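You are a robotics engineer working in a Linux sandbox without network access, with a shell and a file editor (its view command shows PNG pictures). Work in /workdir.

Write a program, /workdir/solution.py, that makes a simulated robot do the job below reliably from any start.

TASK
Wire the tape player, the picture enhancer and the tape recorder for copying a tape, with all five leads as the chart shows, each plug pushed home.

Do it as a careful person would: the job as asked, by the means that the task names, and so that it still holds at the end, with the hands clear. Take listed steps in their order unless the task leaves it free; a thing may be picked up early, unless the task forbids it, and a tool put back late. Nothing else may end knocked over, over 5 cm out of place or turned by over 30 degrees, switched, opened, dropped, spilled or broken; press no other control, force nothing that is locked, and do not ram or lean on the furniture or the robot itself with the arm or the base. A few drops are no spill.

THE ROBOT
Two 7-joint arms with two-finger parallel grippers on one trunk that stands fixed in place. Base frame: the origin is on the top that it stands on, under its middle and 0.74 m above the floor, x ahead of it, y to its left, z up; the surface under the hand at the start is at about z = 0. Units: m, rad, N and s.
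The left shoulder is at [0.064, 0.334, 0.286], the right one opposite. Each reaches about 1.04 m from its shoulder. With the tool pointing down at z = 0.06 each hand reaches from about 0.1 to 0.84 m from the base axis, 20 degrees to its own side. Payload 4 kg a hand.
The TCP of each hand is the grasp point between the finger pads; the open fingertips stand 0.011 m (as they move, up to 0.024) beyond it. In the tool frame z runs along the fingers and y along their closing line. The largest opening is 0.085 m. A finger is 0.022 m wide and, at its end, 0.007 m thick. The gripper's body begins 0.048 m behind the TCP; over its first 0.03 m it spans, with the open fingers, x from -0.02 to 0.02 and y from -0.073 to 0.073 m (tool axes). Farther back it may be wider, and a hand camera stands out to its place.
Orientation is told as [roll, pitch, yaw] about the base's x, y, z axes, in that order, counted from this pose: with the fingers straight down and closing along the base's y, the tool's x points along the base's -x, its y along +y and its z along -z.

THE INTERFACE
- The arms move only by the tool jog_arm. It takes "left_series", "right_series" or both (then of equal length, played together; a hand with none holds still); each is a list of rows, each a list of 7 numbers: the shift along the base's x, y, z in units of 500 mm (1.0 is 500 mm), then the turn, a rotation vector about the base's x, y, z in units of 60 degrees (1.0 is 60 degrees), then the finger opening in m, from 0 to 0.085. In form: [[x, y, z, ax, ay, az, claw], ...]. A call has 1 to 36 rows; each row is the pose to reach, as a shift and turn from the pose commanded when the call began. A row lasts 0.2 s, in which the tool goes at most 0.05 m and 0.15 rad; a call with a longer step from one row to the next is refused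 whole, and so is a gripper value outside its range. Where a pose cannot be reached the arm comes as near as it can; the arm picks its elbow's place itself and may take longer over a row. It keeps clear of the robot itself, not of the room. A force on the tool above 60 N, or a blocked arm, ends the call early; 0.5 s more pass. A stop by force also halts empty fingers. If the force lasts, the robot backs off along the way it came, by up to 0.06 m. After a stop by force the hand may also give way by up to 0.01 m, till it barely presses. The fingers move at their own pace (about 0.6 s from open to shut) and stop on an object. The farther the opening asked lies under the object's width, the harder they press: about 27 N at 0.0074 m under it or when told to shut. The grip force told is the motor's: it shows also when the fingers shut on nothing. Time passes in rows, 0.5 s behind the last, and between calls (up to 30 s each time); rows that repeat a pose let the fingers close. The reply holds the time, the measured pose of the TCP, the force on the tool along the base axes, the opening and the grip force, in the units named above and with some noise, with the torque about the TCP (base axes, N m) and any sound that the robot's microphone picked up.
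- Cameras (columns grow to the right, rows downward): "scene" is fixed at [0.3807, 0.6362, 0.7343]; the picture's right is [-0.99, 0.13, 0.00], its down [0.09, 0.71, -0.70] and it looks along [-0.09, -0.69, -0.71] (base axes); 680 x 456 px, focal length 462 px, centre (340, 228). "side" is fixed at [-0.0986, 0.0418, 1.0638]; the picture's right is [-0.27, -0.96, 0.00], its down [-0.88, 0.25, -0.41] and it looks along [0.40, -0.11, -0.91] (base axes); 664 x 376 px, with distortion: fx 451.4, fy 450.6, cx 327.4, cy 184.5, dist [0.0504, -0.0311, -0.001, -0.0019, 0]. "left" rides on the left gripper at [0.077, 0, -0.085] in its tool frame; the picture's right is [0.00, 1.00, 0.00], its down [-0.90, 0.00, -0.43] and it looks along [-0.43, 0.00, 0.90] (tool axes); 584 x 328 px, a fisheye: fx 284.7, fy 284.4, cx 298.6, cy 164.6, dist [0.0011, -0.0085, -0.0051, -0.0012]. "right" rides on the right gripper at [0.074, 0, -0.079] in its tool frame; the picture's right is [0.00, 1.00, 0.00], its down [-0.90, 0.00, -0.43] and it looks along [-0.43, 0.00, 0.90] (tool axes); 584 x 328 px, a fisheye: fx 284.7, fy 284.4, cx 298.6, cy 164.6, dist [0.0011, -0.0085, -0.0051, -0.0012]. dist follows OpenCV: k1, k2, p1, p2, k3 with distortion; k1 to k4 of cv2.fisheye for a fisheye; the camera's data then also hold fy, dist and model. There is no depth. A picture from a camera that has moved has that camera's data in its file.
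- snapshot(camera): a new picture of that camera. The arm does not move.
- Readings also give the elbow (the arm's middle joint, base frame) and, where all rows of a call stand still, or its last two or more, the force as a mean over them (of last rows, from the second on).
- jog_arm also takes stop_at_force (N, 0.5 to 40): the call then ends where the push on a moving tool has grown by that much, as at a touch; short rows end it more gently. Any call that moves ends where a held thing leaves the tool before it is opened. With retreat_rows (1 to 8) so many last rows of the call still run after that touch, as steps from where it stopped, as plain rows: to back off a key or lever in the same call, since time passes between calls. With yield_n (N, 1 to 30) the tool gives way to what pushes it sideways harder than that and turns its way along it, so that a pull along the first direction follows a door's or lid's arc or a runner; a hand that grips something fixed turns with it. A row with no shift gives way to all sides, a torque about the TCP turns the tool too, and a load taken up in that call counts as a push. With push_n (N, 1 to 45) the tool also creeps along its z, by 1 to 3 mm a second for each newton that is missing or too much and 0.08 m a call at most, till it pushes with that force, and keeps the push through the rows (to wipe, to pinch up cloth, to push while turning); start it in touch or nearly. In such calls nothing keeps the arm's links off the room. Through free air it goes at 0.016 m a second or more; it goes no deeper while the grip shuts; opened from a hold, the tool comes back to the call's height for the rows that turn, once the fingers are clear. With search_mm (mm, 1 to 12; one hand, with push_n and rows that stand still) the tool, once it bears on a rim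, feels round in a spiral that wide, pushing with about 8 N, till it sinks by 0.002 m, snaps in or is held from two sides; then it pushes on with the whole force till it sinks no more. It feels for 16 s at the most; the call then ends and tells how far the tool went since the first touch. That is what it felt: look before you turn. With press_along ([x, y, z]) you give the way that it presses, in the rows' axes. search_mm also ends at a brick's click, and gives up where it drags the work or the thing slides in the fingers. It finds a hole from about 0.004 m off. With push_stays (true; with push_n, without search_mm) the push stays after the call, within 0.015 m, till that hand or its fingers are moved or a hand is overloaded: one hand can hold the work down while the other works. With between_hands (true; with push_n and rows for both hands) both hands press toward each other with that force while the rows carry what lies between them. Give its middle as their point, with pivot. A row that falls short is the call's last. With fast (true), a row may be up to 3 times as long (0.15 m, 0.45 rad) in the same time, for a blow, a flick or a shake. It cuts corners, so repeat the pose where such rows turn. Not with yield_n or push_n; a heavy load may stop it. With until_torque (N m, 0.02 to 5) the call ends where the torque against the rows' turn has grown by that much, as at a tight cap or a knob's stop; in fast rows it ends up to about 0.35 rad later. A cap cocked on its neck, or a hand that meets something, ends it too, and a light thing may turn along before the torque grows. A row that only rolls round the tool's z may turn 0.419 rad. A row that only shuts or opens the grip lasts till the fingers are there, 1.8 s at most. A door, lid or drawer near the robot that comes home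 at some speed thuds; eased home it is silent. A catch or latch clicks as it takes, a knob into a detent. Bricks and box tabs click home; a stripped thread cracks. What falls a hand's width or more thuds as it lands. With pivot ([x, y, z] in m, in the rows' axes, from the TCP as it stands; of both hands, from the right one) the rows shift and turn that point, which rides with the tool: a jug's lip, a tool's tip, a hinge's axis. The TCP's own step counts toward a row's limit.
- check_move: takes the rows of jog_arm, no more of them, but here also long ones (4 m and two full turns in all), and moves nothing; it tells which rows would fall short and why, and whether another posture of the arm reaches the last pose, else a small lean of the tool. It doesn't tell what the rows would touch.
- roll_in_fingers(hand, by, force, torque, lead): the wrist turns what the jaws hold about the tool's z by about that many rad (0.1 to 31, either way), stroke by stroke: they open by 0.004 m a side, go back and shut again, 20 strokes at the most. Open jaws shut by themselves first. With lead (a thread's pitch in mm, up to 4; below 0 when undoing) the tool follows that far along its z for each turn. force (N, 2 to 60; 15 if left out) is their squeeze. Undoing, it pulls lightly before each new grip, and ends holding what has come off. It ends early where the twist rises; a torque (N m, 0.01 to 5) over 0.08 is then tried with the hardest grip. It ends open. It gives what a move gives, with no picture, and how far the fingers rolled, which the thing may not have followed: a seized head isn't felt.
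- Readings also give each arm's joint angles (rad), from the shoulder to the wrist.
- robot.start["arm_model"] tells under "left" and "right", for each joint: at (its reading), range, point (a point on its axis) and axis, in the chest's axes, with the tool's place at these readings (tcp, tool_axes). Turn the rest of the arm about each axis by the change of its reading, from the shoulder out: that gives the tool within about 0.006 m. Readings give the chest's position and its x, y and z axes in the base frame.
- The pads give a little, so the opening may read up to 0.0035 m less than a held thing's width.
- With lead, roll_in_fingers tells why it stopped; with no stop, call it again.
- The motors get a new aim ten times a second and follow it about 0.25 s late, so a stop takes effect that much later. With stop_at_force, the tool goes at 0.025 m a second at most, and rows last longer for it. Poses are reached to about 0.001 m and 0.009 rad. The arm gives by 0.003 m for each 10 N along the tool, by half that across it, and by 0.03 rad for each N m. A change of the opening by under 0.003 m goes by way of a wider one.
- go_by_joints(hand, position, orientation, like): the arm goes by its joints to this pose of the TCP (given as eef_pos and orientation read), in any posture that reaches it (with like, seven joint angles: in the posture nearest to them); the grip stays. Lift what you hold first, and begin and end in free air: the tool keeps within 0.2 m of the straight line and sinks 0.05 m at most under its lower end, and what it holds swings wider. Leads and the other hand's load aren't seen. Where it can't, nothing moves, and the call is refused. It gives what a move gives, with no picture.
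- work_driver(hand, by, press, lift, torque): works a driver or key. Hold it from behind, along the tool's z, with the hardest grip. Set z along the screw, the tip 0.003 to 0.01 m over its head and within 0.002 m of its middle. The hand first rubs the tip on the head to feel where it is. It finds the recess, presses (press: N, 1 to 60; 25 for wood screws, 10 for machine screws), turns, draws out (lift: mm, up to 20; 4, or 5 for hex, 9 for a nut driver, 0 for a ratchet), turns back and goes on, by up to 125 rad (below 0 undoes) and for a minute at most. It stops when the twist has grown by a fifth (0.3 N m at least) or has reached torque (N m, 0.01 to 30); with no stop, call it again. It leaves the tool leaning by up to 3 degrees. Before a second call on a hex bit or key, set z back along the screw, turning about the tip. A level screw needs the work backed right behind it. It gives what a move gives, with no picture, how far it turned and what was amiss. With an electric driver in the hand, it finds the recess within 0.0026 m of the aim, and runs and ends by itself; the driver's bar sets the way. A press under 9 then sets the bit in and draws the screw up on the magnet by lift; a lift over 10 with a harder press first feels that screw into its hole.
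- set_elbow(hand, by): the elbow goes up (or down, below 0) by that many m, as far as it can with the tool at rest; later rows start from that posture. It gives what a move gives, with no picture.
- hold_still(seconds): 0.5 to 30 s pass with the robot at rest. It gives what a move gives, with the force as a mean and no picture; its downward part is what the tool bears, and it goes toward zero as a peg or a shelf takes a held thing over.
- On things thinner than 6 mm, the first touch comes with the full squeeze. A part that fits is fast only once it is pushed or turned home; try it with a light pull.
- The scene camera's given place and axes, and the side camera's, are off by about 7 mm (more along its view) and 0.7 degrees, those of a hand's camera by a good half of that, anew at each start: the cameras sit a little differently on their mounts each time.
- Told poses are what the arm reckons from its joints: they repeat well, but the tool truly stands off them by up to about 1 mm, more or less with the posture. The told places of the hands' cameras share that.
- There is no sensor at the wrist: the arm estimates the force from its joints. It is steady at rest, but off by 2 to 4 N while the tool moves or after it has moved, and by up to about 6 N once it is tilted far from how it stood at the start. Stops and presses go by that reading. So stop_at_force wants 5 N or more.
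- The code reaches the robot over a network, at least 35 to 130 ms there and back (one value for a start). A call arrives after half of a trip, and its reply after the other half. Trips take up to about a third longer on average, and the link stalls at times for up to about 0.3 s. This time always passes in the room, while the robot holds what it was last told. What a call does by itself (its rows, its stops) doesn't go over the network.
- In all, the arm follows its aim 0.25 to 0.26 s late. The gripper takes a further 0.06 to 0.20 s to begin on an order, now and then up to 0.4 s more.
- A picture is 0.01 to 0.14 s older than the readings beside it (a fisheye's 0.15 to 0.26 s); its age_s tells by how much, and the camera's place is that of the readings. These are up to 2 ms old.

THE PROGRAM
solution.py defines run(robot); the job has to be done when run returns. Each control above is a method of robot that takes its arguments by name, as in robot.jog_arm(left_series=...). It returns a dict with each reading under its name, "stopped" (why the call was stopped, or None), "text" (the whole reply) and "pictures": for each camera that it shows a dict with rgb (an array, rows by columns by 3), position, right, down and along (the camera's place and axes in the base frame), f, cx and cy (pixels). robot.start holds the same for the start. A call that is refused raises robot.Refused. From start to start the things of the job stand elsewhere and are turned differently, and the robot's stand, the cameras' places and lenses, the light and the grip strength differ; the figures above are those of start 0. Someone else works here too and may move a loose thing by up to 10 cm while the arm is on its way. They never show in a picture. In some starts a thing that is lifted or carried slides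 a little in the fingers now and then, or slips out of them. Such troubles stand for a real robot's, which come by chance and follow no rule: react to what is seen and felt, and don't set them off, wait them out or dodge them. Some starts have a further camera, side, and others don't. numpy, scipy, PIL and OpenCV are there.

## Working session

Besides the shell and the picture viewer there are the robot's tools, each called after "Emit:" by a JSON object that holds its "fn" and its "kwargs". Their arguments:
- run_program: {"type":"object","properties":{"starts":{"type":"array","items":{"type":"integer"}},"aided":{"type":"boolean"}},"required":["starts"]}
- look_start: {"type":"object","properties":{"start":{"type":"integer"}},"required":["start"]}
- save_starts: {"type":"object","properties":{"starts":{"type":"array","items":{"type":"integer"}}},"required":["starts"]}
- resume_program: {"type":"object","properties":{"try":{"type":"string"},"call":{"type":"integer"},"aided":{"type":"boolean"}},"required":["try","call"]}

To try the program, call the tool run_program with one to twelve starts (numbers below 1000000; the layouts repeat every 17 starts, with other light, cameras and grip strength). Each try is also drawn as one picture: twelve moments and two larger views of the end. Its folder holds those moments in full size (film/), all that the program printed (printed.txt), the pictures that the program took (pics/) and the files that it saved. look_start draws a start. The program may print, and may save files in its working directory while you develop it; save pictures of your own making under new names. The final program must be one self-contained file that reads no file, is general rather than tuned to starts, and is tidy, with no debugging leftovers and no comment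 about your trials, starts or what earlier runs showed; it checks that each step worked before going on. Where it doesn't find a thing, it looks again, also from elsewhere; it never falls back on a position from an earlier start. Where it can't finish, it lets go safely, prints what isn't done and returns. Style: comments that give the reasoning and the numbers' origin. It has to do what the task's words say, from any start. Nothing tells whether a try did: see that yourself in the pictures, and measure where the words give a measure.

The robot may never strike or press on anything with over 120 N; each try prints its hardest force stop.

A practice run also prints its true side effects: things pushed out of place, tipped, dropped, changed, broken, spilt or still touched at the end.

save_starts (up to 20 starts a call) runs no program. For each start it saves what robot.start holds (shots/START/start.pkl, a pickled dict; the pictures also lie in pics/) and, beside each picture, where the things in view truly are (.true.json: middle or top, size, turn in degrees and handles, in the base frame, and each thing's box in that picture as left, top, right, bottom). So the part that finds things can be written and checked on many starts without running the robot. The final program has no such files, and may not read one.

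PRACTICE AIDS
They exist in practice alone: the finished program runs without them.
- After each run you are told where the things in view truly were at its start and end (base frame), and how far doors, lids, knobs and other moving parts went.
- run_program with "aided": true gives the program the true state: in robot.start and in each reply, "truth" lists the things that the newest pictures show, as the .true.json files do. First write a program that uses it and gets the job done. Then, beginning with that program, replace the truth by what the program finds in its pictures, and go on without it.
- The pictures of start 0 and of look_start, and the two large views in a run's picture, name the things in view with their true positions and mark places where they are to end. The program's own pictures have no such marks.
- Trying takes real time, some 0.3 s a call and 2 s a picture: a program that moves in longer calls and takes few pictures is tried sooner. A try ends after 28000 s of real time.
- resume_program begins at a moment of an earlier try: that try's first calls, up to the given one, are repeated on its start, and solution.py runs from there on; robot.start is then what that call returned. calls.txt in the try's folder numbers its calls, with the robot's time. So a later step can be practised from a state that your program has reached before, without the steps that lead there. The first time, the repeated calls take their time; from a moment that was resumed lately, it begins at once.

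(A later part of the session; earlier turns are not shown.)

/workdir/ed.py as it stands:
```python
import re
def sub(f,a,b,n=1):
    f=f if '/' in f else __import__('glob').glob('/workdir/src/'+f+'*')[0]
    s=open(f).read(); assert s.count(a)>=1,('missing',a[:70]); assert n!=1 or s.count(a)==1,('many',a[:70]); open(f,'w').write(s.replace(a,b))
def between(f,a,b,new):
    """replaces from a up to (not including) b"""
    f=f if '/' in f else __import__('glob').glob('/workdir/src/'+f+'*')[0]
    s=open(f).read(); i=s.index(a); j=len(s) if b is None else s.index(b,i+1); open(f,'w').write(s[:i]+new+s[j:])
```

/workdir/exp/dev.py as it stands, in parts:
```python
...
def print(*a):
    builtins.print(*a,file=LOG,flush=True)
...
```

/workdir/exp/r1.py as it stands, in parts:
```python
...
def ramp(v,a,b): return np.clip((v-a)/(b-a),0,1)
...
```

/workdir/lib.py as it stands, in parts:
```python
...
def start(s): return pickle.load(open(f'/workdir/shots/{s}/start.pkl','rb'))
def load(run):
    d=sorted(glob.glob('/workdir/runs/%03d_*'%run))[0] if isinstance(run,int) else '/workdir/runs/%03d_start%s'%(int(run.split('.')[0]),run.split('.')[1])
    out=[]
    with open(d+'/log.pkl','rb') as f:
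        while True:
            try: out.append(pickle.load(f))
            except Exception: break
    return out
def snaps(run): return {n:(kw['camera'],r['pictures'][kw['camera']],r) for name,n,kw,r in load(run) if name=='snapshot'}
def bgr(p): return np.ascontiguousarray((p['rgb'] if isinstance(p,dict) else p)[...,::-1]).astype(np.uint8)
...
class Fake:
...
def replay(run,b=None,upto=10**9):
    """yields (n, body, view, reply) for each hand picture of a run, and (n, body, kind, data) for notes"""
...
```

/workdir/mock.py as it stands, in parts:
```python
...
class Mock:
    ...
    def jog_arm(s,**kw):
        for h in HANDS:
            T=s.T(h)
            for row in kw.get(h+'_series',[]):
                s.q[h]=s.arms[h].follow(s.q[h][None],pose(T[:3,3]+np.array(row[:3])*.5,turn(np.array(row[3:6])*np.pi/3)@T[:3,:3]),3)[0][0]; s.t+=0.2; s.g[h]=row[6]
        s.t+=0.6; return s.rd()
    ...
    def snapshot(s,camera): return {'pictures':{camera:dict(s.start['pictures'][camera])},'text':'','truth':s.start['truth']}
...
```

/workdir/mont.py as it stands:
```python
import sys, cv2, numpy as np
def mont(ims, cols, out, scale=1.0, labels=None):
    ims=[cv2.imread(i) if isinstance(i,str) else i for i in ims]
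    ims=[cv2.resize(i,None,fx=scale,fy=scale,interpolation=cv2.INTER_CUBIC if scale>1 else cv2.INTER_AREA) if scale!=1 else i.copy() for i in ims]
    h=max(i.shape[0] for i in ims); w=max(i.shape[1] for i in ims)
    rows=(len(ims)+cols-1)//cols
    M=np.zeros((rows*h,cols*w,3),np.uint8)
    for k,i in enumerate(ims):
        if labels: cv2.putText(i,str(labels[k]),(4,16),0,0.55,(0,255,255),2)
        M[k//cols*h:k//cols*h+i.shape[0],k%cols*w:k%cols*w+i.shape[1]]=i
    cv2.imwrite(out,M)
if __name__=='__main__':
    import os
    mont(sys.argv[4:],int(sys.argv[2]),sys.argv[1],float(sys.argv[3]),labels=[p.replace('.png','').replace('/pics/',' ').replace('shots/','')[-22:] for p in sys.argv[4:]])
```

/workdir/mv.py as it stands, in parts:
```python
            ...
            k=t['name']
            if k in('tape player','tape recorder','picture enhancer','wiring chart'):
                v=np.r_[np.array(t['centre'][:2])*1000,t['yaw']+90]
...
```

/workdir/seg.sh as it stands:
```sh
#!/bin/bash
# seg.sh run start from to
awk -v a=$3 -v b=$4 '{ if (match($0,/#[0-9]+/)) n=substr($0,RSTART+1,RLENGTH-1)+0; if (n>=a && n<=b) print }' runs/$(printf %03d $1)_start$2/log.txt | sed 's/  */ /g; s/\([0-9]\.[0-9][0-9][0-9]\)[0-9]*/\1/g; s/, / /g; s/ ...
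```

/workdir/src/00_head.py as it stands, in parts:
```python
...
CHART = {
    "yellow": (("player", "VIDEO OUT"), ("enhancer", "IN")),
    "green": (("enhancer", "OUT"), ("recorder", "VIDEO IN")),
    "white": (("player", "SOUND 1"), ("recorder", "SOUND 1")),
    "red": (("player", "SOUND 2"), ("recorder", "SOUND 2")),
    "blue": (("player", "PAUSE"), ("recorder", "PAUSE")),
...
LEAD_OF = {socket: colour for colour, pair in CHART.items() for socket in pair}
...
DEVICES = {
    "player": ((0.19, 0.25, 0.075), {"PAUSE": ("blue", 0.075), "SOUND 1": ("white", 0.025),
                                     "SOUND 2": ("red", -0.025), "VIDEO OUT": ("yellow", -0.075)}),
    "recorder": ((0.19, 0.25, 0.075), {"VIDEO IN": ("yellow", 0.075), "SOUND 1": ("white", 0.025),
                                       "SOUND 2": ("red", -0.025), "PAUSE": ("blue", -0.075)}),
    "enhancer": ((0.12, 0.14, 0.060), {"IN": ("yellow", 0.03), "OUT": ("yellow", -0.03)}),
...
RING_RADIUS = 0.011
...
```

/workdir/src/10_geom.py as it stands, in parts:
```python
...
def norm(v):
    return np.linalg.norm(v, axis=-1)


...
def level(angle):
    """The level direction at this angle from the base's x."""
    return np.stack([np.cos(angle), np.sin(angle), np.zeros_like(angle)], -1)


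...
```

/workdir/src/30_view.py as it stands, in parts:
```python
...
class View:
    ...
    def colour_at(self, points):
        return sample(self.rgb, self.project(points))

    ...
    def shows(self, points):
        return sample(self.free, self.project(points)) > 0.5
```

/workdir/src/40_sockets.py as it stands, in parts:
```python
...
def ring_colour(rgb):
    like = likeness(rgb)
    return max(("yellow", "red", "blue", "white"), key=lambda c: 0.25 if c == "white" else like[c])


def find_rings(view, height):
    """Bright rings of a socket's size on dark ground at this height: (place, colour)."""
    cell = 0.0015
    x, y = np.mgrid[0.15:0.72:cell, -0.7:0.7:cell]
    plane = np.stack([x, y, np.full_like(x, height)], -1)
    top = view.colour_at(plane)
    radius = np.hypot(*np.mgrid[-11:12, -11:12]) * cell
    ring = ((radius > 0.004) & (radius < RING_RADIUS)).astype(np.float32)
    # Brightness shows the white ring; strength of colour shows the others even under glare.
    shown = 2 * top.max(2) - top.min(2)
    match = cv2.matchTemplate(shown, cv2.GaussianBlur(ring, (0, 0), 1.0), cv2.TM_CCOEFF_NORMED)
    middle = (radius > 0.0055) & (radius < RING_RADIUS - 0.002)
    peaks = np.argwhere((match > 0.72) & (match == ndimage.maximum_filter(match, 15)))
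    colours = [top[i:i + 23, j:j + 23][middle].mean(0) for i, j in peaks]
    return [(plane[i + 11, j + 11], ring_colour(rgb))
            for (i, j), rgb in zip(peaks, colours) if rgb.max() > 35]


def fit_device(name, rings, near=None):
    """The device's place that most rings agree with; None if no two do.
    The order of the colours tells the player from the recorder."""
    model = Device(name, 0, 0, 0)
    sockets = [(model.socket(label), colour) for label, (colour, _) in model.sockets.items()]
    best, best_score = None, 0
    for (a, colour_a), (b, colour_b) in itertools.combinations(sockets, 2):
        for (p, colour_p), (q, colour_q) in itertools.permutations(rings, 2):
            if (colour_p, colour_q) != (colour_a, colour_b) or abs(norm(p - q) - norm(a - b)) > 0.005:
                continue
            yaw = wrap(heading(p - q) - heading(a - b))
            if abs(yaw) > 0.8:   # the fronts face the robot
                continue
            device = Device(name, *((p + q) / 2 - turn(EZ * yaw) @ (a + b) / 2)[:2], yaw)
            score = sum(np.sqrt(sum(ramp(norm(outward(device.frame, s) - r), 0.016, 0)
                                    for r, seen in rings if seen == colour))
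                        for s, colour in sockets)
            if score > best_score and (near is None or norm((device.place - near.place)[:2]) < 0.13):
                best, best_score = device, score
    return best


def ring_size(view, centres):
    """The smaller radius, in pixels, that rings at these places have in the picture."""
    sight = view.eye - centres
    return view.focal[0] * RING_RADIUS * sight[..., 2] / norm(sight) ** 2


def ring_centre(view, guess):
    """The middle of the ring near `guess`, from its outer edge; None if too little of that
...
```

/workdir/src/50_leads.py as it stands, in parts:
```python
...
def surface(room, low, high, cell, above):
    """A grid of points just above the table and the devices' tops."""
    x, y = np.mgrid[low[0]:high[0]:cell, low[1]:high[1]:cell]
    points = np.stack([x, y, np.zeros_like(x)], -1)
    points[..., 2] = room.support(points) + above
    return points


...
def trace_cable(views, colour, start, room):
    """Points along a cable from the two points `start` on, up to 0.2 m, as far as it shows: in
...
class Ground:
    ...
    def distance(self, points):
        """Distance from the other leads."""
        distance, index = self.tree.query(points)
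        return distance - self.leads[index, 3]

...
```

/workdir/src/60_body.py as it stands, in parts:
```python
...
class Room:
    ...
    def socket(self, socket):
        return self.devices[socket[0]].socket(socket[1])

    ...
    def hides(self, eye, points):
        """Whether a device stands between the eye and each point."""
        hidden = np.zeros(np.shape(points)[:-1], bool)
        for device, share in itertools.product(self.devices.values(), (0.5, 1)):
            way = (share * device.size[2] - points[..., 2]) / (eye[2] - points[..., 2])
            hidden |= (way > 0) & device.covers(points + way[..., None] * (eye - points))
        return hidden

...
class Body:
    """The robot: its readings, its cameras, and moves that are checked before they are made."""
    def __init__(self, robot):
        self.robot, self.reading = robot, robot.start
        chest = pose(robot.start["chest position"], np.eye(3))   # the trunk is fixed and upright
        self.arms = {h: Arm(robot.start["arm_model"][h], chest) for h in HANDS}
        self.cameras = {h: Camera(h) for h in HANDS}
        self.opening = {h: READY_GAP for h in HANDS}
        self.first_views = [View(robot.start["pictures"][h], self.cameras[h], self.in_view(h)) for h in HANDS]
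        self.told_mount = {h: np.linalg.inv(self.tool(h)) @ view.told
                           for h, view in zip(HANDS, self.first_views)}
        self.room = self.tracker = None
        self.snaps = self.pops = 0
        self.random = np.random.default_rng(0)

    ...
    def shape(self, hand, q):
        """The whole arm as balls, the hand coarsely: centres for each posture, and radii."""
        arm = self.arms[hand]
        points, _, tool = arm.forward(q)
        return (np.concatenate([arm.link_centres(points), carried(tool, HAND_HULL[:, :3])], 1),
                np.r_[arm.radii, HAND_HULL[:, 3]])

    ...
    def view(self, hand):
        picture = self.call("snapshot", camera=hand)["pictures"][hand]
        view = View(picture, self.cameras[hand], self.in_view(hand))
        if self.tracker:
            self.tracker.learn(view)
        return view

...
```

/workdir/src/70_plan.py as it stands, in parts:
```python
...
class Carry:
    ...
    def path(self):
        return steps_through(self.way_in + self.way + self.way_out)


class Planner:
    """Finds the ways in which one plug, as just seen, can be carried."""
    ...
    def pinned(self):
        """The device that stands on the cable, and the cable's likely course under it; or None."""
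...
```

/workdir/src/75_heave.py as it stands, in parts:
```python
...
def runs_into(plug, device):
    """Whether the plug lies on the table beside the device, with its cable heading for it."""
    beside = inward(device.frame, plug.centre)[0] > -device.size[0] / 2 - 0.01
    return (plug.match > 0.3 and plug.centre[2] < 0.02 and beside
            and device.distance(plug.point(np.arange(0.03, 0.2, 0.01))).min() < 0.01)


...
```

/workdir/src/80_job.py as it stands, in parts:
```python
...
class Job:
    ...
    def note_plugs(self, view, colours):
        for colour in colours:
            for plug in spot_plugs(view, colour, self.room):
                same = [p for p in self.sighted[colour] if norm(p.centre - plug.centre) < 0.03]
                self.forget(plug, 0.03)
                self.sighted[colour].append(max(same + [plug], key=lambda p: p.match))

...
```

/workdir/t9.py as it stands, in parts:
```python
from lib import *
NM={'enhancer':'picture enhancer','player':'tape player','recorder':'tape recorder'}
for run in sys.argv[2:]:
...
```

```bash
cd /workdir && export OMP_NUM_THREADS=1 OPENBLAS_NUM_THREADS=1; cat > t10.py <<'E'
from lib import *
def find_rings2(view, height, thr=0.6):
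    cell = 0.0015
    x, y = np.mgrid[0.15:0.72:cell, -0.7:0.7:cell]
    plane = np.stack([x, y, np.full_like(x, height)], -1)
    top = view.colour_at(plane)
    shown = np.log(2 * top.max(2) - top.min(2) + 20)
    spokes = level(np.arange(0, 2 * np.pi, np.pi / 12))
    def around(radius):
        return np.array([np.roll(shown, -np.round(radius * s[:2] / cell).astype(int), (0, 1)) for s in spokes])
    match = ramp(around(0.0088) - around(0.0132), 0.1, 0.5).mean(0)
    match = cv2.GaussianBlur(match,(0,0),0.6)
    peaks = (match > thr) & (match == ndimage.maximum_filter(match, 15))
    centres = plane[peaks]
    colours = np.median(view.colour_at(centres[:, None] + 0.0085 * spokes), 1)
    return [(c, ring_colour(rgb)) for c, rgb in zip(centres, colours)], match[peaks]
st=[];fp=[];T=0;N=0
for run in sys.argv[1:]:
    for n,b,v,r in replay(run):
        if isinstance(v,View) and n%2==0:
            for h,names in ((0.075,('player','recorder')),(0.06,('enhancer',))):
                S=[(nm,l) for nm in names for l in DEVICES[nm][1]]
                vis=[s for s in S if v.shows(b.room.socket(s)) and ring_size(v,b.room.socket(s))>5]
                if not vis: continue
                R1=find_rings(v,h); t=time.time(); R2,m=find_rings2(v,h); T+=time.time()-t; N+=1
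                for s in vis:
                    p=b.room.socket(s); col=DEVICES[s[0]][1][s[1]][0]
                    a=any(norm(c-p)<.003 and k==col for c,k in R1)
                    mm=max([x for (c,k),x in zip(R2,m) if norm(c-p)<.003 and k==col],default=0)
                    st.append((s in b.room.seated,a,mm,ring_centre(v,p) is not None))
                P=np.array([b.room.socket(s) for s in LEAD_OF])
                fp+=[(x,k) for (c,k),x in zip(R2,m) if norm(P-c).min()>.03]
st=np.array(st,float)
for k in (0,1):
    s=st[st[:,0]==k]; print('seated',k,len(s),'old',s[:,1].mean().round(2),'centre',s[:,3].mean().round(2),'new',[(t,(s[:,2]>t).mean().round(2)) for t in (.6,.65,.7,.75,.8,.9)])
print(N,T/N,[(t,sum(x>t and k=='white' for x,k in fp),sum(x>t and k!='white' for x,k in fp)) for t in (.6,.65,.7,.75,.8,.9)])
E
python3 t10.py 33.69 33.73 > tmp/o1 & python3 t10.py 33.74 33.75 > tmp/o2; wait; cat tmp/o1 tmp/o2
```

```text
seated 0 46 old 0.91 centre 1.0 new [(0.6, np.float64(0.91)), (0.65, np.float64(0.91)), (0.7, np.float64(0.91)), (0.75, np.float64(0.91)), (0.8, np.float64(0.91)), (0.9, np.float64(0.89))]
seated 1 35 old 0.54 centre 0.8 new [(0.6, np.float64(0.83)), (0.65, np.float64(0.74)), (0.7, np.float64(0.69)), (0.75, np.float64(0.63)), (0.8, np.float64(0.29)), (0.9, np.float64(0.0))]
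38 0.12441099317450273 [(0.6, 73, 16), (0.65, np.int64(42), np.int64(13)), (0.7, np.int64(21), np.int64(8)), (0.75, np.int64(7), np.int64(8)), (0.8, np.int64(0), np.int64(6)), (0.9, np.int64(0), np.int64(0))]
seated 0 69 old 0.94 centre 0.99 new [(0.6, np.float64(0.97)), (0.65, np.float64(0.97)), (0.7, np.float64(0.96)), (0.75, np.float64(0.96)), (0.8, np.float64(0.94)), (0.9, np.float64(0.88))]
seated 1 46 old 0.48 centre 0.85 new [(0.6, np.float64(0.89)), (0.65, np.float64(0.83)), (0.7, np.float64(0.74)), (0.75, np.float64(0.54)), (0.8, np.float64(0.28)), (0.9, np.float64(0.0))]
46 0.10343585843625276 [(0.6, 97, 18), (0.65, np.int64(56), np.int64(13)), (0.7, np.int64(25), np.int64(10)), (0.75, np.int64(12), np.int64(7)), (0.8, np.int64(6), np.int64(5)), (0.9, np.int64(0), np.int64(1))]
```

```bash
cd /workdir && export OMP_NUM_THREADS=1 OPENBLAS_NUM_THREADS=1; python3 - <<'E'
s=open('t10.py').read()
i=s.index('    shown = np.log'); j=s.index('st=[]')
s=s[:i]+'''    radius = np.hypot(*np.mgrid[-11:12, -11:12]) * cell
    ring = ((radius > 0.004) & (radius < RING_RADIUS)).astype(np.float32)
    shown = 2 * top.max(2) - top.min(2)
    match = cv2.matchTemplate(shown, cv2.GaussianBlur(ring, (0, 0), 1.0), cv2.TM_CCOEFF_NORMED)
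    middle = (radius > 0.0055) & (radius < RING_RADIUS - 0.002)
    peaks = np.argwhere((match > 0.5) & (match == ndimage.maximum_filter(match, 15)))
    colours = [np.median(top[i:i + 23, j:j + 23][middle],0) for i, j in peaks]
    k=[n for n,c in enumerate(colours) if c.max()>35]
    return [(plane[peaks[n][0] + 11, peaks[n][1] + 11], ring_colour(colours[n])) for n in k],[match[tuple(peaks[n])] for n in k]
'''+s[j:]
s=s.replace('(.6,.65,.7,.75,.8,.9)','(.5,.55,.6,.65,.72)')
open('t10b.py','w').write(s)
E
python3 t10b.py 33.69 33.73 > tmp/o1 & python3 t10b.py 33.74 33.75 > tmp/o2; wait; cat tmp/o1 tmp/o2 | sed 's/np.float64//g;s/np.int64//g'; ls shots | wc -l
```

```text
seated 0 46 old 0.91 centre 1.0 new [(0.5, (0.91)), (0.55, (0.91)), (0.6, (0.91)), (0.65, (0.91)), (0.72, (0.91))]
seated 1 35 old 0.54 centre 0.8 new [(0.5, (0.86)), (0.55, (0.8)), (0.6, (0.71)), (0.65, (0.66)), (0.72, (0.54))]
38 0.06884731117047761 [(0.5, 2081, 120), (0.55, (968), (33)), (0.6, (260), (17)), (0.65, (108), (11)), (0.72, (70), (5))]
seated 0 69 old 0.94 centre 0.99 new [(0.5, (0.96)), (0.55, (0.96)), (0.6, (0.96)), (0.65, (0.96)), (0.72, (0.94))]
seated 1 46 old 0.48 centre 0.85 new [(0.5, (0.76)), (0.55, (0.72)), (0.6, (0.65)), (0.65, (0.61)), (0.72, (0.46))]
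46 0.06483868930650794 [(0.5, 3043, 120), (0.55, (1340), (53)), (0.6, (361), (27)), (0.65, (164), (15)), (0.72, (101), (10))]
20
```

```bash
cd /workdir && export OMP_NUM_THREADS=1 OPENBLAS_NUM_THREADS=1; cp -r src old/src_033; python3 - <<'E'
from ed import *
between('40','def find_rings','def fit_device','''def find_rings(view, height):
    """Bright rings of a socket's size on dark ground at this height: (place, colour). It is
    enough that 0.6 of the rim shows, as with a plug in the socket."""
    cell, spokes = 0.0015, level(np.arange(0, 2 * np.pi, np.pi / 12))
    x, y = np.mgrid[0.15:0.72:cell, -0.7:0.7:cell]
    plane = np.stack([x, y, np.full_like(x, height)], -1)
    top = view.colour_at(plane)
    # Brightness shows the white ring; strength of colour shows the others even under glare.
    shown = np.log(2 * top.max(2) - top.min(2) + 20)
    inside, outside = (np.array([np.roll(shown, step, (0, 1)) for step in np.rint(steps).astype(int)])
                       for steps in np.multiply.outer([0.8, 1.2], RING_RADIUS / cell * spokes[:, :2]))
    match = cv2.GaussianBlur(ramp(inside - outside, 0.1, 0.5).mean(0), (0, 0), 0.6)
    centres = plane[(match > 0.6) & (match == ndimage.maximum_filter(match, 15))]
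    return [(centre, ring_colour(np.median(view.colour_at(centre + 0.0085 * spokes), 0)))
            for centre in centres]


''')
E
cat > t11.py <<'E'
from lib import *
import re
new=find_rings
s=open('old/src_033/40_sockets.py').read(); exec(s[s.index('def find_rings'):s.index('def fit_device')]); old=find_rings
SS={}
for f in sorted(glob.glob('shots/*/start.pkl')): SS[int(f.split('/')[1])]=pickle.load(open(f,'rb'))
for f in sorted(glob.glob('runs/*/log.pkl')):
    try:
        S=pickle.load(open(f,'rb'))[3]
        if 'arm_model' in S and 'pictures' in S: SS[int(re.search(r'start(\d+)',f)[1])]=S
    except Exception as e: pass
print(len(SS))
tot=np.zeros((2,3))
for n,S in sorted(SS.items()):
    f=Fake.__new__(Fake); f.start=S; b=Body(f); out=[]
    for k,fr in enumerate((old,new)):
        R={h:[r for v in b.first_views for r in fr(v,h)] for h in (.075,.06)}
        dev={nm:fit_device(nm,R[DEVICES[nm][0][2]]) for nm in DEVICES}; out.append(dev)
        good=sum(any(norm(d.socket(l)-p)<.012 and c==d.sockets[l][0] for l in d.sockets) for d in dev.values() if d for p,c in R[d.size[2]])
        tot[k]+=[good,len(R[.075]),sum(d is None for d in dev.values())]
    for nm in DEVICES:
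        a,c=out[0][nm],out[1][nm]
        if a is None or c is None or np.abs((a.place-c.place)*[1,1,.15]).max()>.012: print(n,nm,a and a.place,c and c.place)
print(tot)
E
python3 t11.py
```

```text
48
[[ 817. 1315.    0.]
 [ 815. 1264.    0.]]
```

```bash
cd /workdir && export OMP_NUM_THREADS=1 OPENBLAS_NUM_THREADS=1; cat > t9.py <<'E'
from lib import *
NM={'enhancer':'picture enhancer','player':'tape player','recorder':'tape recorder'}
for run in sys.argv[1:]:
    print(run); last={}
    for n,b,v,r in replay(run):
        if isinstance(v,View):
          for nm in NM:
            d=b.room.devices[nm]
            T=[t for t in v.truth if t['name']==NM[nm]]
            k=np.r_[d.place[:2]*1000,np.degrees(d.place[2]),np.r_[np.array(T[0]['centre'][:2])*1000,T[0]['yaw']+90] if T else last.get(nm,np.zeros(6))[3:]].round()
            if nm in last and np.abs(k-last[nm]).max()>2.5 and last[nm][3] and n>14: print('  ',n,v.tag,nm,last[nm],'>',k)
            last[nm]=k
E
python3 t9.py 33.16 33.50 33.0 33.34 33.69 33.73 > tmp/o1 & python3 t9.py 33.30 33.33 33.85 33.74 33.75 33.76 > tmp/o2; wait; cat tmp/o1 tmp/o2
```

```text
33.16
   42 move_device player [514. 224.   1. 512. 224.   1.] > [544. 238.  -9. 512. 224.   1.]
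   59 take player [544. 239.  -9. 512. 224.   1.] > [544. 239.  -9. 542. 238.  -9.]
   246 close_views enhancer [477. -17.  -2. 474. -16.  -4.] > [477. -17.  -2. 456. -44.  24.]
   268 close_views enhancer [477. -17.  -2. 456. -44.  24.] > [459. -43.  23. 456. -44.  24.]
33.50
   42 move_device player [515. 223.   1. 512. 224.   1.] > [546. 234.  -9. 512. 224.   1.]
   59 take player [545. 235.  -9. 512. 224.   1.] > [545. 235.  -9. 543. 235.  -9.]
   237 survey enhancer [476. -17.  -3. 474. -16.  -4.] > [473. -20.   2. 474. -16.  -4.]
   251 close_views enhancer [473. -21.   2. 474. -16.  -4.] > [473. -21.   2. 470. -21.   2.]
   270 close_views enhancer [473. -21.   2. 470. -21.   2.] > [473. -21.   2. 456. -43.  24.]
   366 review enhancer [473. -21.   2. 456. -44.  24.] > [458. -42.  24. 456. -44.  24.]
33.0
   48 move_device recorder [ 413. -341.    3.  410. -340.    3.] > [ 444. -346.   12.  442. -345.   12.]
33.34
   51 move_device recorder [ 413. -338.    3.  410. -340.    3.] > [ 440. -347.   14.  437. -349.   14.]
   170 move_device recorder [ 440. -347.   14.  437. -349.   14.] > [ 440. -347.   14.  440. -349.   16.]
33.69
33.73
33.30
   47 move_device recorder [ 504. -255.    0.  500. -255.    0.] > [ 515. -256.    3.  511. -256.    3.]
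   406 survey enhancer [496. -15.  -1. 493. -16.  -1.] > [455.   6.  12. 452.   5.  12.]
33.33
   17 close_views player [515. 219.   1. 512. 223.   1.] > [515. 223.   1. 512. 223.   1.]
   17 close_views recorder [ 519. -261.    0.  517. -256.    1.] > [ 519. -258.    0.  517. -256.    1.]
   42 move_device player [515. 223.   1. 512. 223.   1.] > [548. 234.  -9. 512. 223.   1.]
   60 take player [548. 235.  -9. 512. 223.   1.] > [548. 235.  -9. 546. 235.  -9.]
   228 survey enhancer [477. -17.  -3. 474. -16.  -4.] > [481. -13.  -9. 479. -12.  -9.]
33.85
   46 move_device recorder [ 412. -340.    3.  410. -340.    3.] > [ 442. -349.   15.  441. -349.   15.]
   284 review enhancer [ 377. -113.    1.  376. -113.    1.] > [ 377. -113.    1.  368.  -94.   -2.]
   287 review enhancer [ 377. -113.    1.  368.  -94.   -2.] > [370. -94.  -2. 368. -94.  -2.]
33.74
33.75
33.76
   42 move_device recorder [ 514. -246.    4.  511. -247.    4.] > [ 527. -235.   -2.  511. -247.    4.]
   130 close_views recorder [ 526. -235.   -2.  511. -247.    4.] > [ 526. -235.   -2.  524. -235.   -2.]
```

```bash
cd /workdir && export OMP_NUM_THREADS=1 OPENBLAS_NUM_THREADS=1; cat t2.py; python3 t2.py 33 | cut -c1-200 | head -60
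```

```text
from lib import *
import collections
R=int(sys.argv[1]); C=collections.Counter(); ex=collections.defaultdict(list); take=[]
for s in sorted(int(d.split('start')[1]) for d in glob.glob('runs/%03d_*'%R)):
    L=load('%d.%d'%(R,s)); sock=None; P={}
    for name,n,kw,r in L[1:]:
        if name=='note':
            if kw=='plug': sock=r['socket']
        elif name=='snapshot':
            for k,p in P.items():
                for t in r.get('truth',[]):
                    if t['name']==LEAD_OF[k]+' plug' and norm(np.array(t['centre'][:2])-p['at'][:2])<0.035 and t['centre'][2]>0.05 and t['tilt']<10:
                        z0=DEVICES[k[0]][0][2]+(0.012 if LEAD_OF[k]=='blue' else 0.014); p['z'].append(round((t['centre'][2]-z0)*1000)); p['t']=t
        elif kw.get('push_n')==18:
            h='left' if 'left_series' in kw else 'right'
            P[sock]=dict(at=r[h+'_eef_pos'],F=r[h+'_wrist_force'],z=[])
    for k,p in P.items():
        if p['z']: C[LEAD_OF[k],p['z'][0],p['z'][-1]]+=1; ex[p['z'][0]].append(p['F']); last=p['t']
print(sorted(C.items()))
for k in ex: F=np.array(ex[k]); print(k,len(F),'Fz',np.percentile(F[:,2],[0,25,50,75,100]),'lat',np.percentile(norm(F[:,:2]),[0,25,50,75,100]))
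print(last)
[(('blue', 0, 0), 23), (('green', 0, 0), 20), (('green', 1, 1), 1), (('green', 2, 1), 3), (('red', 0, 0), 20), (('red', 1, 1), 4), (('white', 0, 0), 19), (('white', 1, 1), 4), (('yellow', 0, 0), 17), 
0 101 Fz [11.9 16.4 17.1 18.2 21.5] lat [ 0.3162  2.6476  3.677   5.     12.3713]
1 12 Fz [15.1  15.7  16.7  17.55 19.9 ] lat [2.9275 3.3732 4.2559 5.0237 7.0725]
2 5 Fz [13.3 14.8 16.6 17.1 18.2] lat [ 5.1108  5.331   7.5895  8.0281 10.373 ]
{'name': 'blue plug', 'centre': [0.352, 0.184, 0.087], 'size': [0.013, 0.013, 0.052], 'yaw': 95.0, 'tilt': 1, 'foot_top_z': [0.061, 0.113]}
```

```bash
cd /workdir && export OMP_NUM_THREADS=1 OPENBLAS_NUM_THREADS=1; python3 - <<'E'
s=open('t2.py').read()
s=s.replace("F=r[h+'_wrist_force'],z=[])","F=r[h+'_wrist_force'],z=[],n=n,h=h)").replace("last=p['t']","last=p['t']; (p['z'][0] or p['z'][-1]) and print(s,p['n'],p['h'],k,p['F'],p['z'][0],p['z'][-1],p['t']['foot_top_z'],p['t']['tilt'])")
open('t2.py','w').write(s)
E
python3 t2.py 33 | cut -c1-200 | head -30
```

```text
16 88 left ('enhancer', 'IN') [-5.9, 3.9, 17.2] 1 1 [0.052, 0.099] 0
16 130 right ('enhancer', 'OUT') [-7.8, -1.9, 16.6] 2 1 [0.052, 0.099] 1
16 285 right ('recorder', 'SOUND 1') [-2.9, -0.4, 18.5] 1 1 [0.065, 0.114] 3
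16 306 right ('recorder', 'SOUND 2') [-4.2, -0.3, 16.0] 1 1 [0.065, 0.114] 2
30 72 left ('player', 'VIDEO OUT') [-5.1, 2.0, 17.6] 0 3 [0.068, 0.116] 1
30 165 right ('player', 'SOUND 2') [-1.6, -2.8, 15.1] 1 1 [0.066, 0.113] 1
30 245 right ('recorder', 'SOUND 2') [-2.9, -2.1, 15.7] 1 1 [0.065, 0.114] 4
33 89 left ('enhancer', 'IN') [-4.4, 2.6, 17.1] 2 0 [0.05, 0.098] 1
33 130 left ('enhancer', 'OUT') [-7.2, 2.4, 14.8] 2 1 [0.05, 0.099] 2
50 88 left ('enhancer', 'IN') [-2.1, 4.9, 13.3] 2 1 [0.051, 0.099] 0
50 130 right ('enhancer', 'OUT') [-9.8, -3.4, 18.2] 2 1 [0.052, 0.099] 1
50 287 right ('recorder', 'SOUND 1') [-4.9, -0.3, 18.0] 1 1 [0.065, 0.114] 5
69 59 left ('enhancer', 'IN') [-4.3, -0.1, 15.2] 1 1 [0.05, 0.099] 3
73 213 left ('player', 'SOUND 2') [-4.9, -0.4, 17.4] 1 1 [0.065, 0.114] 2
74 33 right ('player', 'VIDEO OUT') [-11.6, -4.3, 14.8] 0 1 [0.066, 0.113] 2
75 214 right ('recorder', 'SOUND 1') [-2.4, -2.4, 15.7] 1 1 [0.066, 0.113] 1
76 144 right ('recorder', 'VIDEO IN') [-5.3, -0.7, 16.3] 1 1 [0.066, 0.114] 2
85 371 right ('player', 'VIDEO OUT') [-5.2, -4.0, 19.9] 1 1 [0.066, 0.114] 2
85 401 right ('recorder', 'SOUND 1') [1.4, -3.0, 17.1] 1 1 [0.066, 0.113] 2
[(('blue', 0, 0), 23), (('green', 0, 0), 20), (('green', 1, 1), 1), (('green', 2, 1), 3), (('red', 0, 0), 20), (('red', 1, 1), 4), (('white', 0, 0), 19), (('white', 1, 1), 4), (('yellow', 0, 0), 17), 
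0 101 Fz [11.9 16.4 17.1 18.2 21.5] lat [ 0.3162  2.6476  3.677   5.     12.3713]
1 12 Fz [15.1  15.7  16.7  17.55 19.9 ] lat [2.9275 3.3732 4.2559 5.0237 7.0725]
2 5 Fz [13.3 14.8 16.6 17.1 18.2] lat [ 5.1108  5.331   7.5895  8.0281 10.373 ]
{'name': 'blue plug', 'centre': [0.352, 0.184, 0.087], 'size': [0.013, 0.013, 0.052], 'yaw': 95.0, 'tilt': 1, 'foot_top_z': [0.061, 0.113]}
```

```bash
cd /workdir && ./seg.sh 33 50 122 133 | cut -c1-250; ./seg.sh 33 50 84 90 | cut -c1-250; cat > exp/r3.py <<'E'
import numpy as np
np.set_printoptions(precision=1,suppress=True,linewidth=170)
def run(robot):
    h='left' if robot.start['left_finger_gap']<0.016 else 'right'; P0=np.array(robot.start[h+'_eef_pos'])
    def tr():
        for c in (h,'scene'):
            T=robot.snapshot(camera=c)['truth']; o=[(t['centre'],t['foot_top_z'],t['tilt']) for t in T if t['name'].endswith('plug') and np.linalg.norm(t['centre']-P0)<0.035]
            if o: return o,[(t['centre'],t['foot_top_z']) for t in T if t['name'].endswith('enhancer')]
    def j(tag,n=2,g=0.0,d=(0,0,0),**o):
        r=robot.jog_arm(**{h+'_series':[[*(np.array(d)/.5),0,0,0,g]]*n},**o)
        print(tag,'%.1f'%r['time'],1000*(r[h+'_eef_pos']-P0),r[h+'_wrist_force'],r[h+'_ft_torque'],r['stopped'],tr()); return r
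    print(tr())
    D=dict(press_along=[0,0,-1])
    j('18',push_n=18,**D)
    j('18x8',8,push_n=18,**D)
    j('18 yield',8,push_n=18,yield_n=3,**D)
    j('25',4,push_n=25,**D)
    j('open',g=0.024)
    j('wait',10,g=0.024)
E
cp exp/r3.py solution.py
```

```text
 #123 take right [0.370 -0.055 0.026] F [-0.8 -0.6 0.9] gap 0.023
 #124 take right [0.370 -0.055 0.026] F [-0.36 -0.07 1.77] gap 0.012
 #125 carry_out right [0.370 -0.056 0.102] F [-2.5 -2.3 -0.2] gap 0.012
 #126 carry_out right [0.436 -0.035 0.105] F [-5.1 0.1 -1.5] gap 0.012
 #128 push_home right [0.436 -0.035 0.106] F [-4.9 0.7 -1.7] gap 0.012
 #129 push_home right [0.436 -0.037 0.085] F [-3.8 -0.6 -0.9] gap 0.012 heard: snap TOUCH r17
 #130 push_home right [0.436 -0.037 0.084] F [-8.75 -2.26 12.53] gap 0.012
 #131 carry_out right [0.436 -0.036 0.084] F [-5.59 -0.68 -1.16] gap 0.023
 #132 carry_out right [0.355 0.011 0.215] F [-4.6 2.0 -0.8] gap 0.023
== #132 t283 red ('player' 'SOUND 2') 1
 guess #132 red [0.296 0.371 0.006] head 77 match 0.85
 #133 close_views left [0.309 0.334 0.112] F [-0.1 1.0 1.5] gap 0.023
 #84 carry_out left [0.448 -0.000 0.109] F [1.1 1.5 0.7] gap 0.012
 #86 push_home left [0.449 -0.000 0.11] F [-0.8 1.8 1.5] gap 0.012
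 #87 push_home left [0.449 0.000 0.090] F [0.4 1.5 -2.5] gap 0.012 heard: snap TOUCH r13
 #88 push_home left [0.448 -0.000 0.089] F [-2.0 3.92 8.0] gap 0.012
 #89 carry_out left [0.448 -0.000 0.089] F [-1.55 3.71 0.84] gap 0.023
 #90 carry_out left [0.409 -0.068 0.163] F [1.5 1.6 1.2] gap 0.023
== #90 t180 green ('recorder' 'VIDEO IN') 1
 guess #90 green [ 0.344 -0.437 0.006] head -95 match 0.72
```

Emit:
{"fn": "resume_program", "kwargs": {"try": "033_start50", "call": 87, "aided": true}}

```text
start 50: the program ran to its end; ended at 187 s after 13 calls; force stops 0; side effects: none; picture: runs/034_start50/film.png
truly, at the start (base frame, m): yellow lead middle [0.362, 0.202, 0.002]; yellow plug middle [0.372, 0.374, 0.007], turned 0.0 degrees; yellow plug middle [0.353, 0.031, 0.007], turned 2.0 degrees; green lead middle [0.36, -0.263, 0.002]; green plug middle [0.376, -0.092, 0.007], turned 0.0 degrees; green plug middle [0.344, -0.434, 0.007], turned -2.0 degrees; white lead middle [0.421, 0.119, 0.002]; white plug middle [0.448, 0.45, 0.007], turned 174.0 degrees; white plug middle [0.394, -0.211, 0.006], turned -3.0 degrees; red lead middle [0.249, 0.045, 0.002]; red plug middle [0.296, 0.372, 0.006], turned -11.0 degrees; red plug middle [0.192, -0.278, 0.007], turned 173.0 degrees; blue lead middle [0.238, -0.08, 0.003]; blue plug middle [0.219, 0.312, 0.007], turned 160.0 degrees; blue plug middle [0.299, -0.472, 0.006], turned 6.0 degrees; tape recorder middle [0.517, -0.256, 0.038], turned -89.0 degrees
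truly, at the end (base frame, m): yellow lead middle [0.462, 0.084, 0.169]; yellow plug middle [0.48, 0.169, 0.089], turned -117.0 degrees; yellow plug middle [0.457, 0.013, 0.075], turned 156.0 degrees; green lead middle [0.36, -0.263, 0.002]; green plug middle [0.376, -0.092, 0.007], turned 0.0 degrees; green plug middle [0.344, -0.434, 0.007], turned -2.0 degrees; white lead middle [0.421, 0.119, 0.002]; white plug middle [0.447, 0.45, 0.007], turned 159.0 degrees; red lead middle [0.249, 0.045, 0.002]; red plug middle [0.296, 0.372, 0.006], turned -11.0 degrees; red plug middle [0.192, -0.278, 0.007], turned 173.0 degrees; blue lead middle [0.238, -0.08, 0.003]; blue plug middle [0.219, 0.312, 0.007], turned 160.0 degrees; blue plug middle [0.299, -0.472, 0.006], turned 6.0 degrees; picture enhancer middle [0.473, -0.018, 0.031], turned -92.0 degrees; wiring chart middle [0.679, -0.034, 0.186], turned -91.0 degrees
([([0.457, 0.014, 0.077], [0.053, 0.101], 2)], [([0.473, -0.018, 0.031], [0.0, 0.062])])
18 176.1 [-0.4 -0.4 -1.6] [-2.0, 2.9, 15.6] [-0.32, 0.49, 0.24] None ([([0.457, 0.014, 0.075], [0.051, 0.099], 2)], [([0.473, -0.017, 0.031], [0.0, 0.062])])
18x8 178.4 [-0.3 -0.5 -1.8] [-4.8, 2.4, 16.3] [-0.23, 0.27, 0.09] None ([([0.457, 0.014, 0.075], [0.051, 0.099], 2)], [([0.473, -0.017, 0.031], [0.0, 0.061])])
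18 yield 180.8 [-0.6 -0.3 -1.7] [-2.4, 2.0, 19.1] [-0.28, 0.2, -0.12] None ([([0.457, 0.014, 0.075], [0.051, 0.099], 1)], [([0.473, -0.018, 0.031], [0.0, 0.062])])
25 182.3 [-0.7 -0.2 -2.1] [-4.1, 3.5, 25.4] [-0.2, 0.13, -0.09] None ([([0.456, 0.013, 0.075], [0.051, 0.099], 1)], [([0.473, -0.018, 0.031], [0.0, 0.061])])
open 184.3 [-0.6 -0.2 -2.6] [-0.1, 4.0, 2.3] [-0.63, 0.05, -0.08] None ([([0.457, 0.013, 0.075], [0.052, 0.099], 1)], [([0.473, -0.018, 0.031], [0.0, 0.062])])
wait 187.0 [-0.6 -0.3 -2.6] [0.5, 2.9, 1.1] [-0.44, 0.02, -0.01] None ([([0.457, 0.013, 0.075], [0.052, 0.099], 1)], [([0.473, -0.018, 0.031], [0.0, 0.062])])
```

```bash
cd /workdir && export OMP_NUM_THREADS=1 OPENBLAS_NUM_THREADS=1; cat > t12.py <<'E'
from lib import *
import re,os
def head(d):
    out=[]
    with open(d+'/log.pkl','rb') as f:
        while len(out)<40:
            try: out.append(pickle.load(f))
            except Exception: break
    return out
best={}
for d in sorted(glob.glob('runs/0*')):
    if not os.path.exists(d+'/log.pkl'): continue
    L=head(d)
    if not L or 'arm_model' not in L[0][3]: continue
    ns=[n for name,n,kw,r in L if name=='snapshot' and r.get('tag')=='survey' and n<24]
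    s=int(d.split('start')[1])
    if len(ns)>=4: best[s]=('%d.%d'%(int(d[5:8]),s),ns[3])
print(sorted((s%17,v) for s,v in best.items()))
pickle.dump(best,open('tmp/surveys.pkl','wb'))
E
python3 t12.py
```

```text
[(0, ('28.17', 15)), (0, ('28.68', 15)), (0, ('32.102', 15)), (0, ('32.51', 15)), (0, ('33.0', 14)), (0, ('33.34', 15)), (0, ('33.85', 15)), (1, ('11.1', 14)), (1, ('33.69', 14)), (2, ('11.2', 14)), (2, ('13.19', 14)), (3, ('19.20', 14)), (3, ('19.3', 15)), (3, ('19.37', 15)), (4, ('11.4', 14)), (4, ('13.21', 14)), (5, ('11.5', 14)), (5, ('13.22', 14)), (5, ('33.73', 14)), (6, ('11.6', 14)), (6, ('13.23', 15)), (6, ('33.74', 14)), (7, ('11.7', 14)), (7, ('13.24', 14)), (7, ('33.75', 14)), (8, ('11.8', 14)), (8, ('13.25', 14)), (8, ('33.76', 14)), (9, ('11.9', 14)), (9, ('13.26', 14)), (10, ('11.10', 14)), (10, ('13.27', 14)), (11, ('11.11', 14)), (11, ('13.28', 14)), (12, ('11.12', 14)), (12, ('13.29', 14)), (13, ('19.13', 14)), (13, ('19.47', 14)), (13, ('33.30', 14)), (14, ('13.31', 15)), (15, ('13.32', 14)), (16, ('33.16', 14)), (16, ('33.33', 14)), (16, ('33.50', 14))]
```

```bash
cd /workdir && export OMP_NUM_THREADS=1 OPENBLAS_NUM_THREADS=1; cat > t13.py <<'E'
from lib import *
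best=pickle.load(open('tmp/surveys.pkl','rb'))
by={}
for s,v in best.items(): by[s%17]=v
ims=[];labs=[]
for lay in map(int,sys.argv[2:]):
    run,upto=by[lay] if lay<17 else best[lay]
    V=[v for n,b,v,r in replay(run,upto=upto) if isinstance(v,View) and (globals().__setitem__('B',b) or True)][-4:]
    j=Job.__new__(Job); j.room=B.room; j.sighted={c:[] for c in CHART}
    for v in V: j.note_plugs(v,CHART)
    mid=np.mean([d.place[:2] for d in B.room.devices.values()],0)
    c=0.0013; lo=mid+[-0.3,-0.55]; P=surface(B.room,lo,mid+[0.02,0.55],c,0.002)
    im=np.zeros(P.shape); w=np.zeros(P.shape[:2])
    for v in V:
        k=(v.shows(P)&~B.room.hides(v.eye,P))/norm(P-v.eye); m=k>w; im[m]=v.colour_at(P)[m]; w=np.maximum(w,k)
    im=bgr(np.clip(im*1.3,0,255)); out=[]
    for col in CHART:
        for p in sorted(j.sighted[col],key=lambda p:-p.match)[:2]:
            cable=p.tail
            for _ in range(2): cable=np.r_[cable,trace_cable(V,col,cable[-2:],B.room)[1:]]
            ds={n:d.distance(cable*[1,1,0]).min() for n,d in B.room.devices.items()}; n=min(ds,key=ds.get)
            pin=Planner(B,p,cable,None,0).pinned()
            out.append('%s%d'%(col[0],len(cable))+(' [%s %d]'%(n[:3],ds[n]*1000) if ds[n]<0.03 else '')+(' PIN '+pin[0].name if pin else '')+''.join(' into '+n for n,d in B.room.devices.items() if runs_into(p,d)))
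            for q in cable[::2]: cv2.circle(im,np.round((q[:2]-lo)[::-1]/c).astype(int).tolist(),1,(255,255,0),-1)
    print(lay,run,*out); ims.append(np.ascontiguousarray(im[::-1,::-1])); labs.append(str(lay))
mont(ims,2,sys.argv[1],1.0,labels=labs)
E
python3 t13.py tmp/a.png 0 1 2 3 4 5 6 7 8 > tmp/o1 & python3 t13.py tmp/b.png 9 10 11 12 13 14 15 16 > tmp/o2; wait; cat tmp/o1 tmp/o2
```

```text
0 33.85 y5 y2 g2 g2 [rec 20] PIN recorder into recorder w46 w70 r64 r12 b2 b2
1 33.69 y59 y58 g9 g61 w19 w70 r11 r70 b20 b4
2 13.19 y4 y2 g2 g2 w70 w34 r70 r25 b4 b17
3 19.37 y4 y19 [enh -18] g2 [rec 7] into recorder g2 PIN recorder into recorder w42 w69 r8 r70 b2 b14
4 13.21 y60 [pla 24] y62 [pla 24] g3 g2 w70 w70 r27 r70 b31 b31
5 33.73 y70 y36 g2 g18 w70 [enh 4] w70 [enh 4] r26 r70 b11 b10
6 33.74 y60 [pla 16] y3 g2 g2 w70 w70 r13 r70 b9 b6
7 33.75 y58 y16 g2 into recorder g60 [rec 6] w70 w70 r67 r70 b22 b11
8 33.76 y59 y59 g3 g2 into recorder w70 w70 r70 r70 b17 b3
9 13.26 y60 [pla 10] y59 [pla 21] g10 g12 w70 w70 r25 r31 b44 b40
10 13.27 y60 [pla 28] y59 [pla 28] g11 g57 w70 w70 r11 r70 b14 b35
11 13.28 y60 y59 g5 g2 w70 w70 r70 r24 b70 b44
12 13.29 y31 y60 g2 [enh 29] g11 [rec 25] w58 w70 r28 r29 b16 b16
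13 19.47 y58 y46 g2 g2 w70 [rec 17] w2 [rec 22] PIN recorder into recorder r64 r14 b16 b11
14 13.31 y60 y26 g3 g2 w70 w70 r68 r70 b10 b66
15 13.32 y60 [pla 8] y58 [pla 8] g14 g3 w30 w70 r15 r66 b9 b45
16 33.50 y59 y60 g2 g2 w36 [pla 29] into player w34 [enh 3] PIN enhancer r70 r68 b3 b13
```

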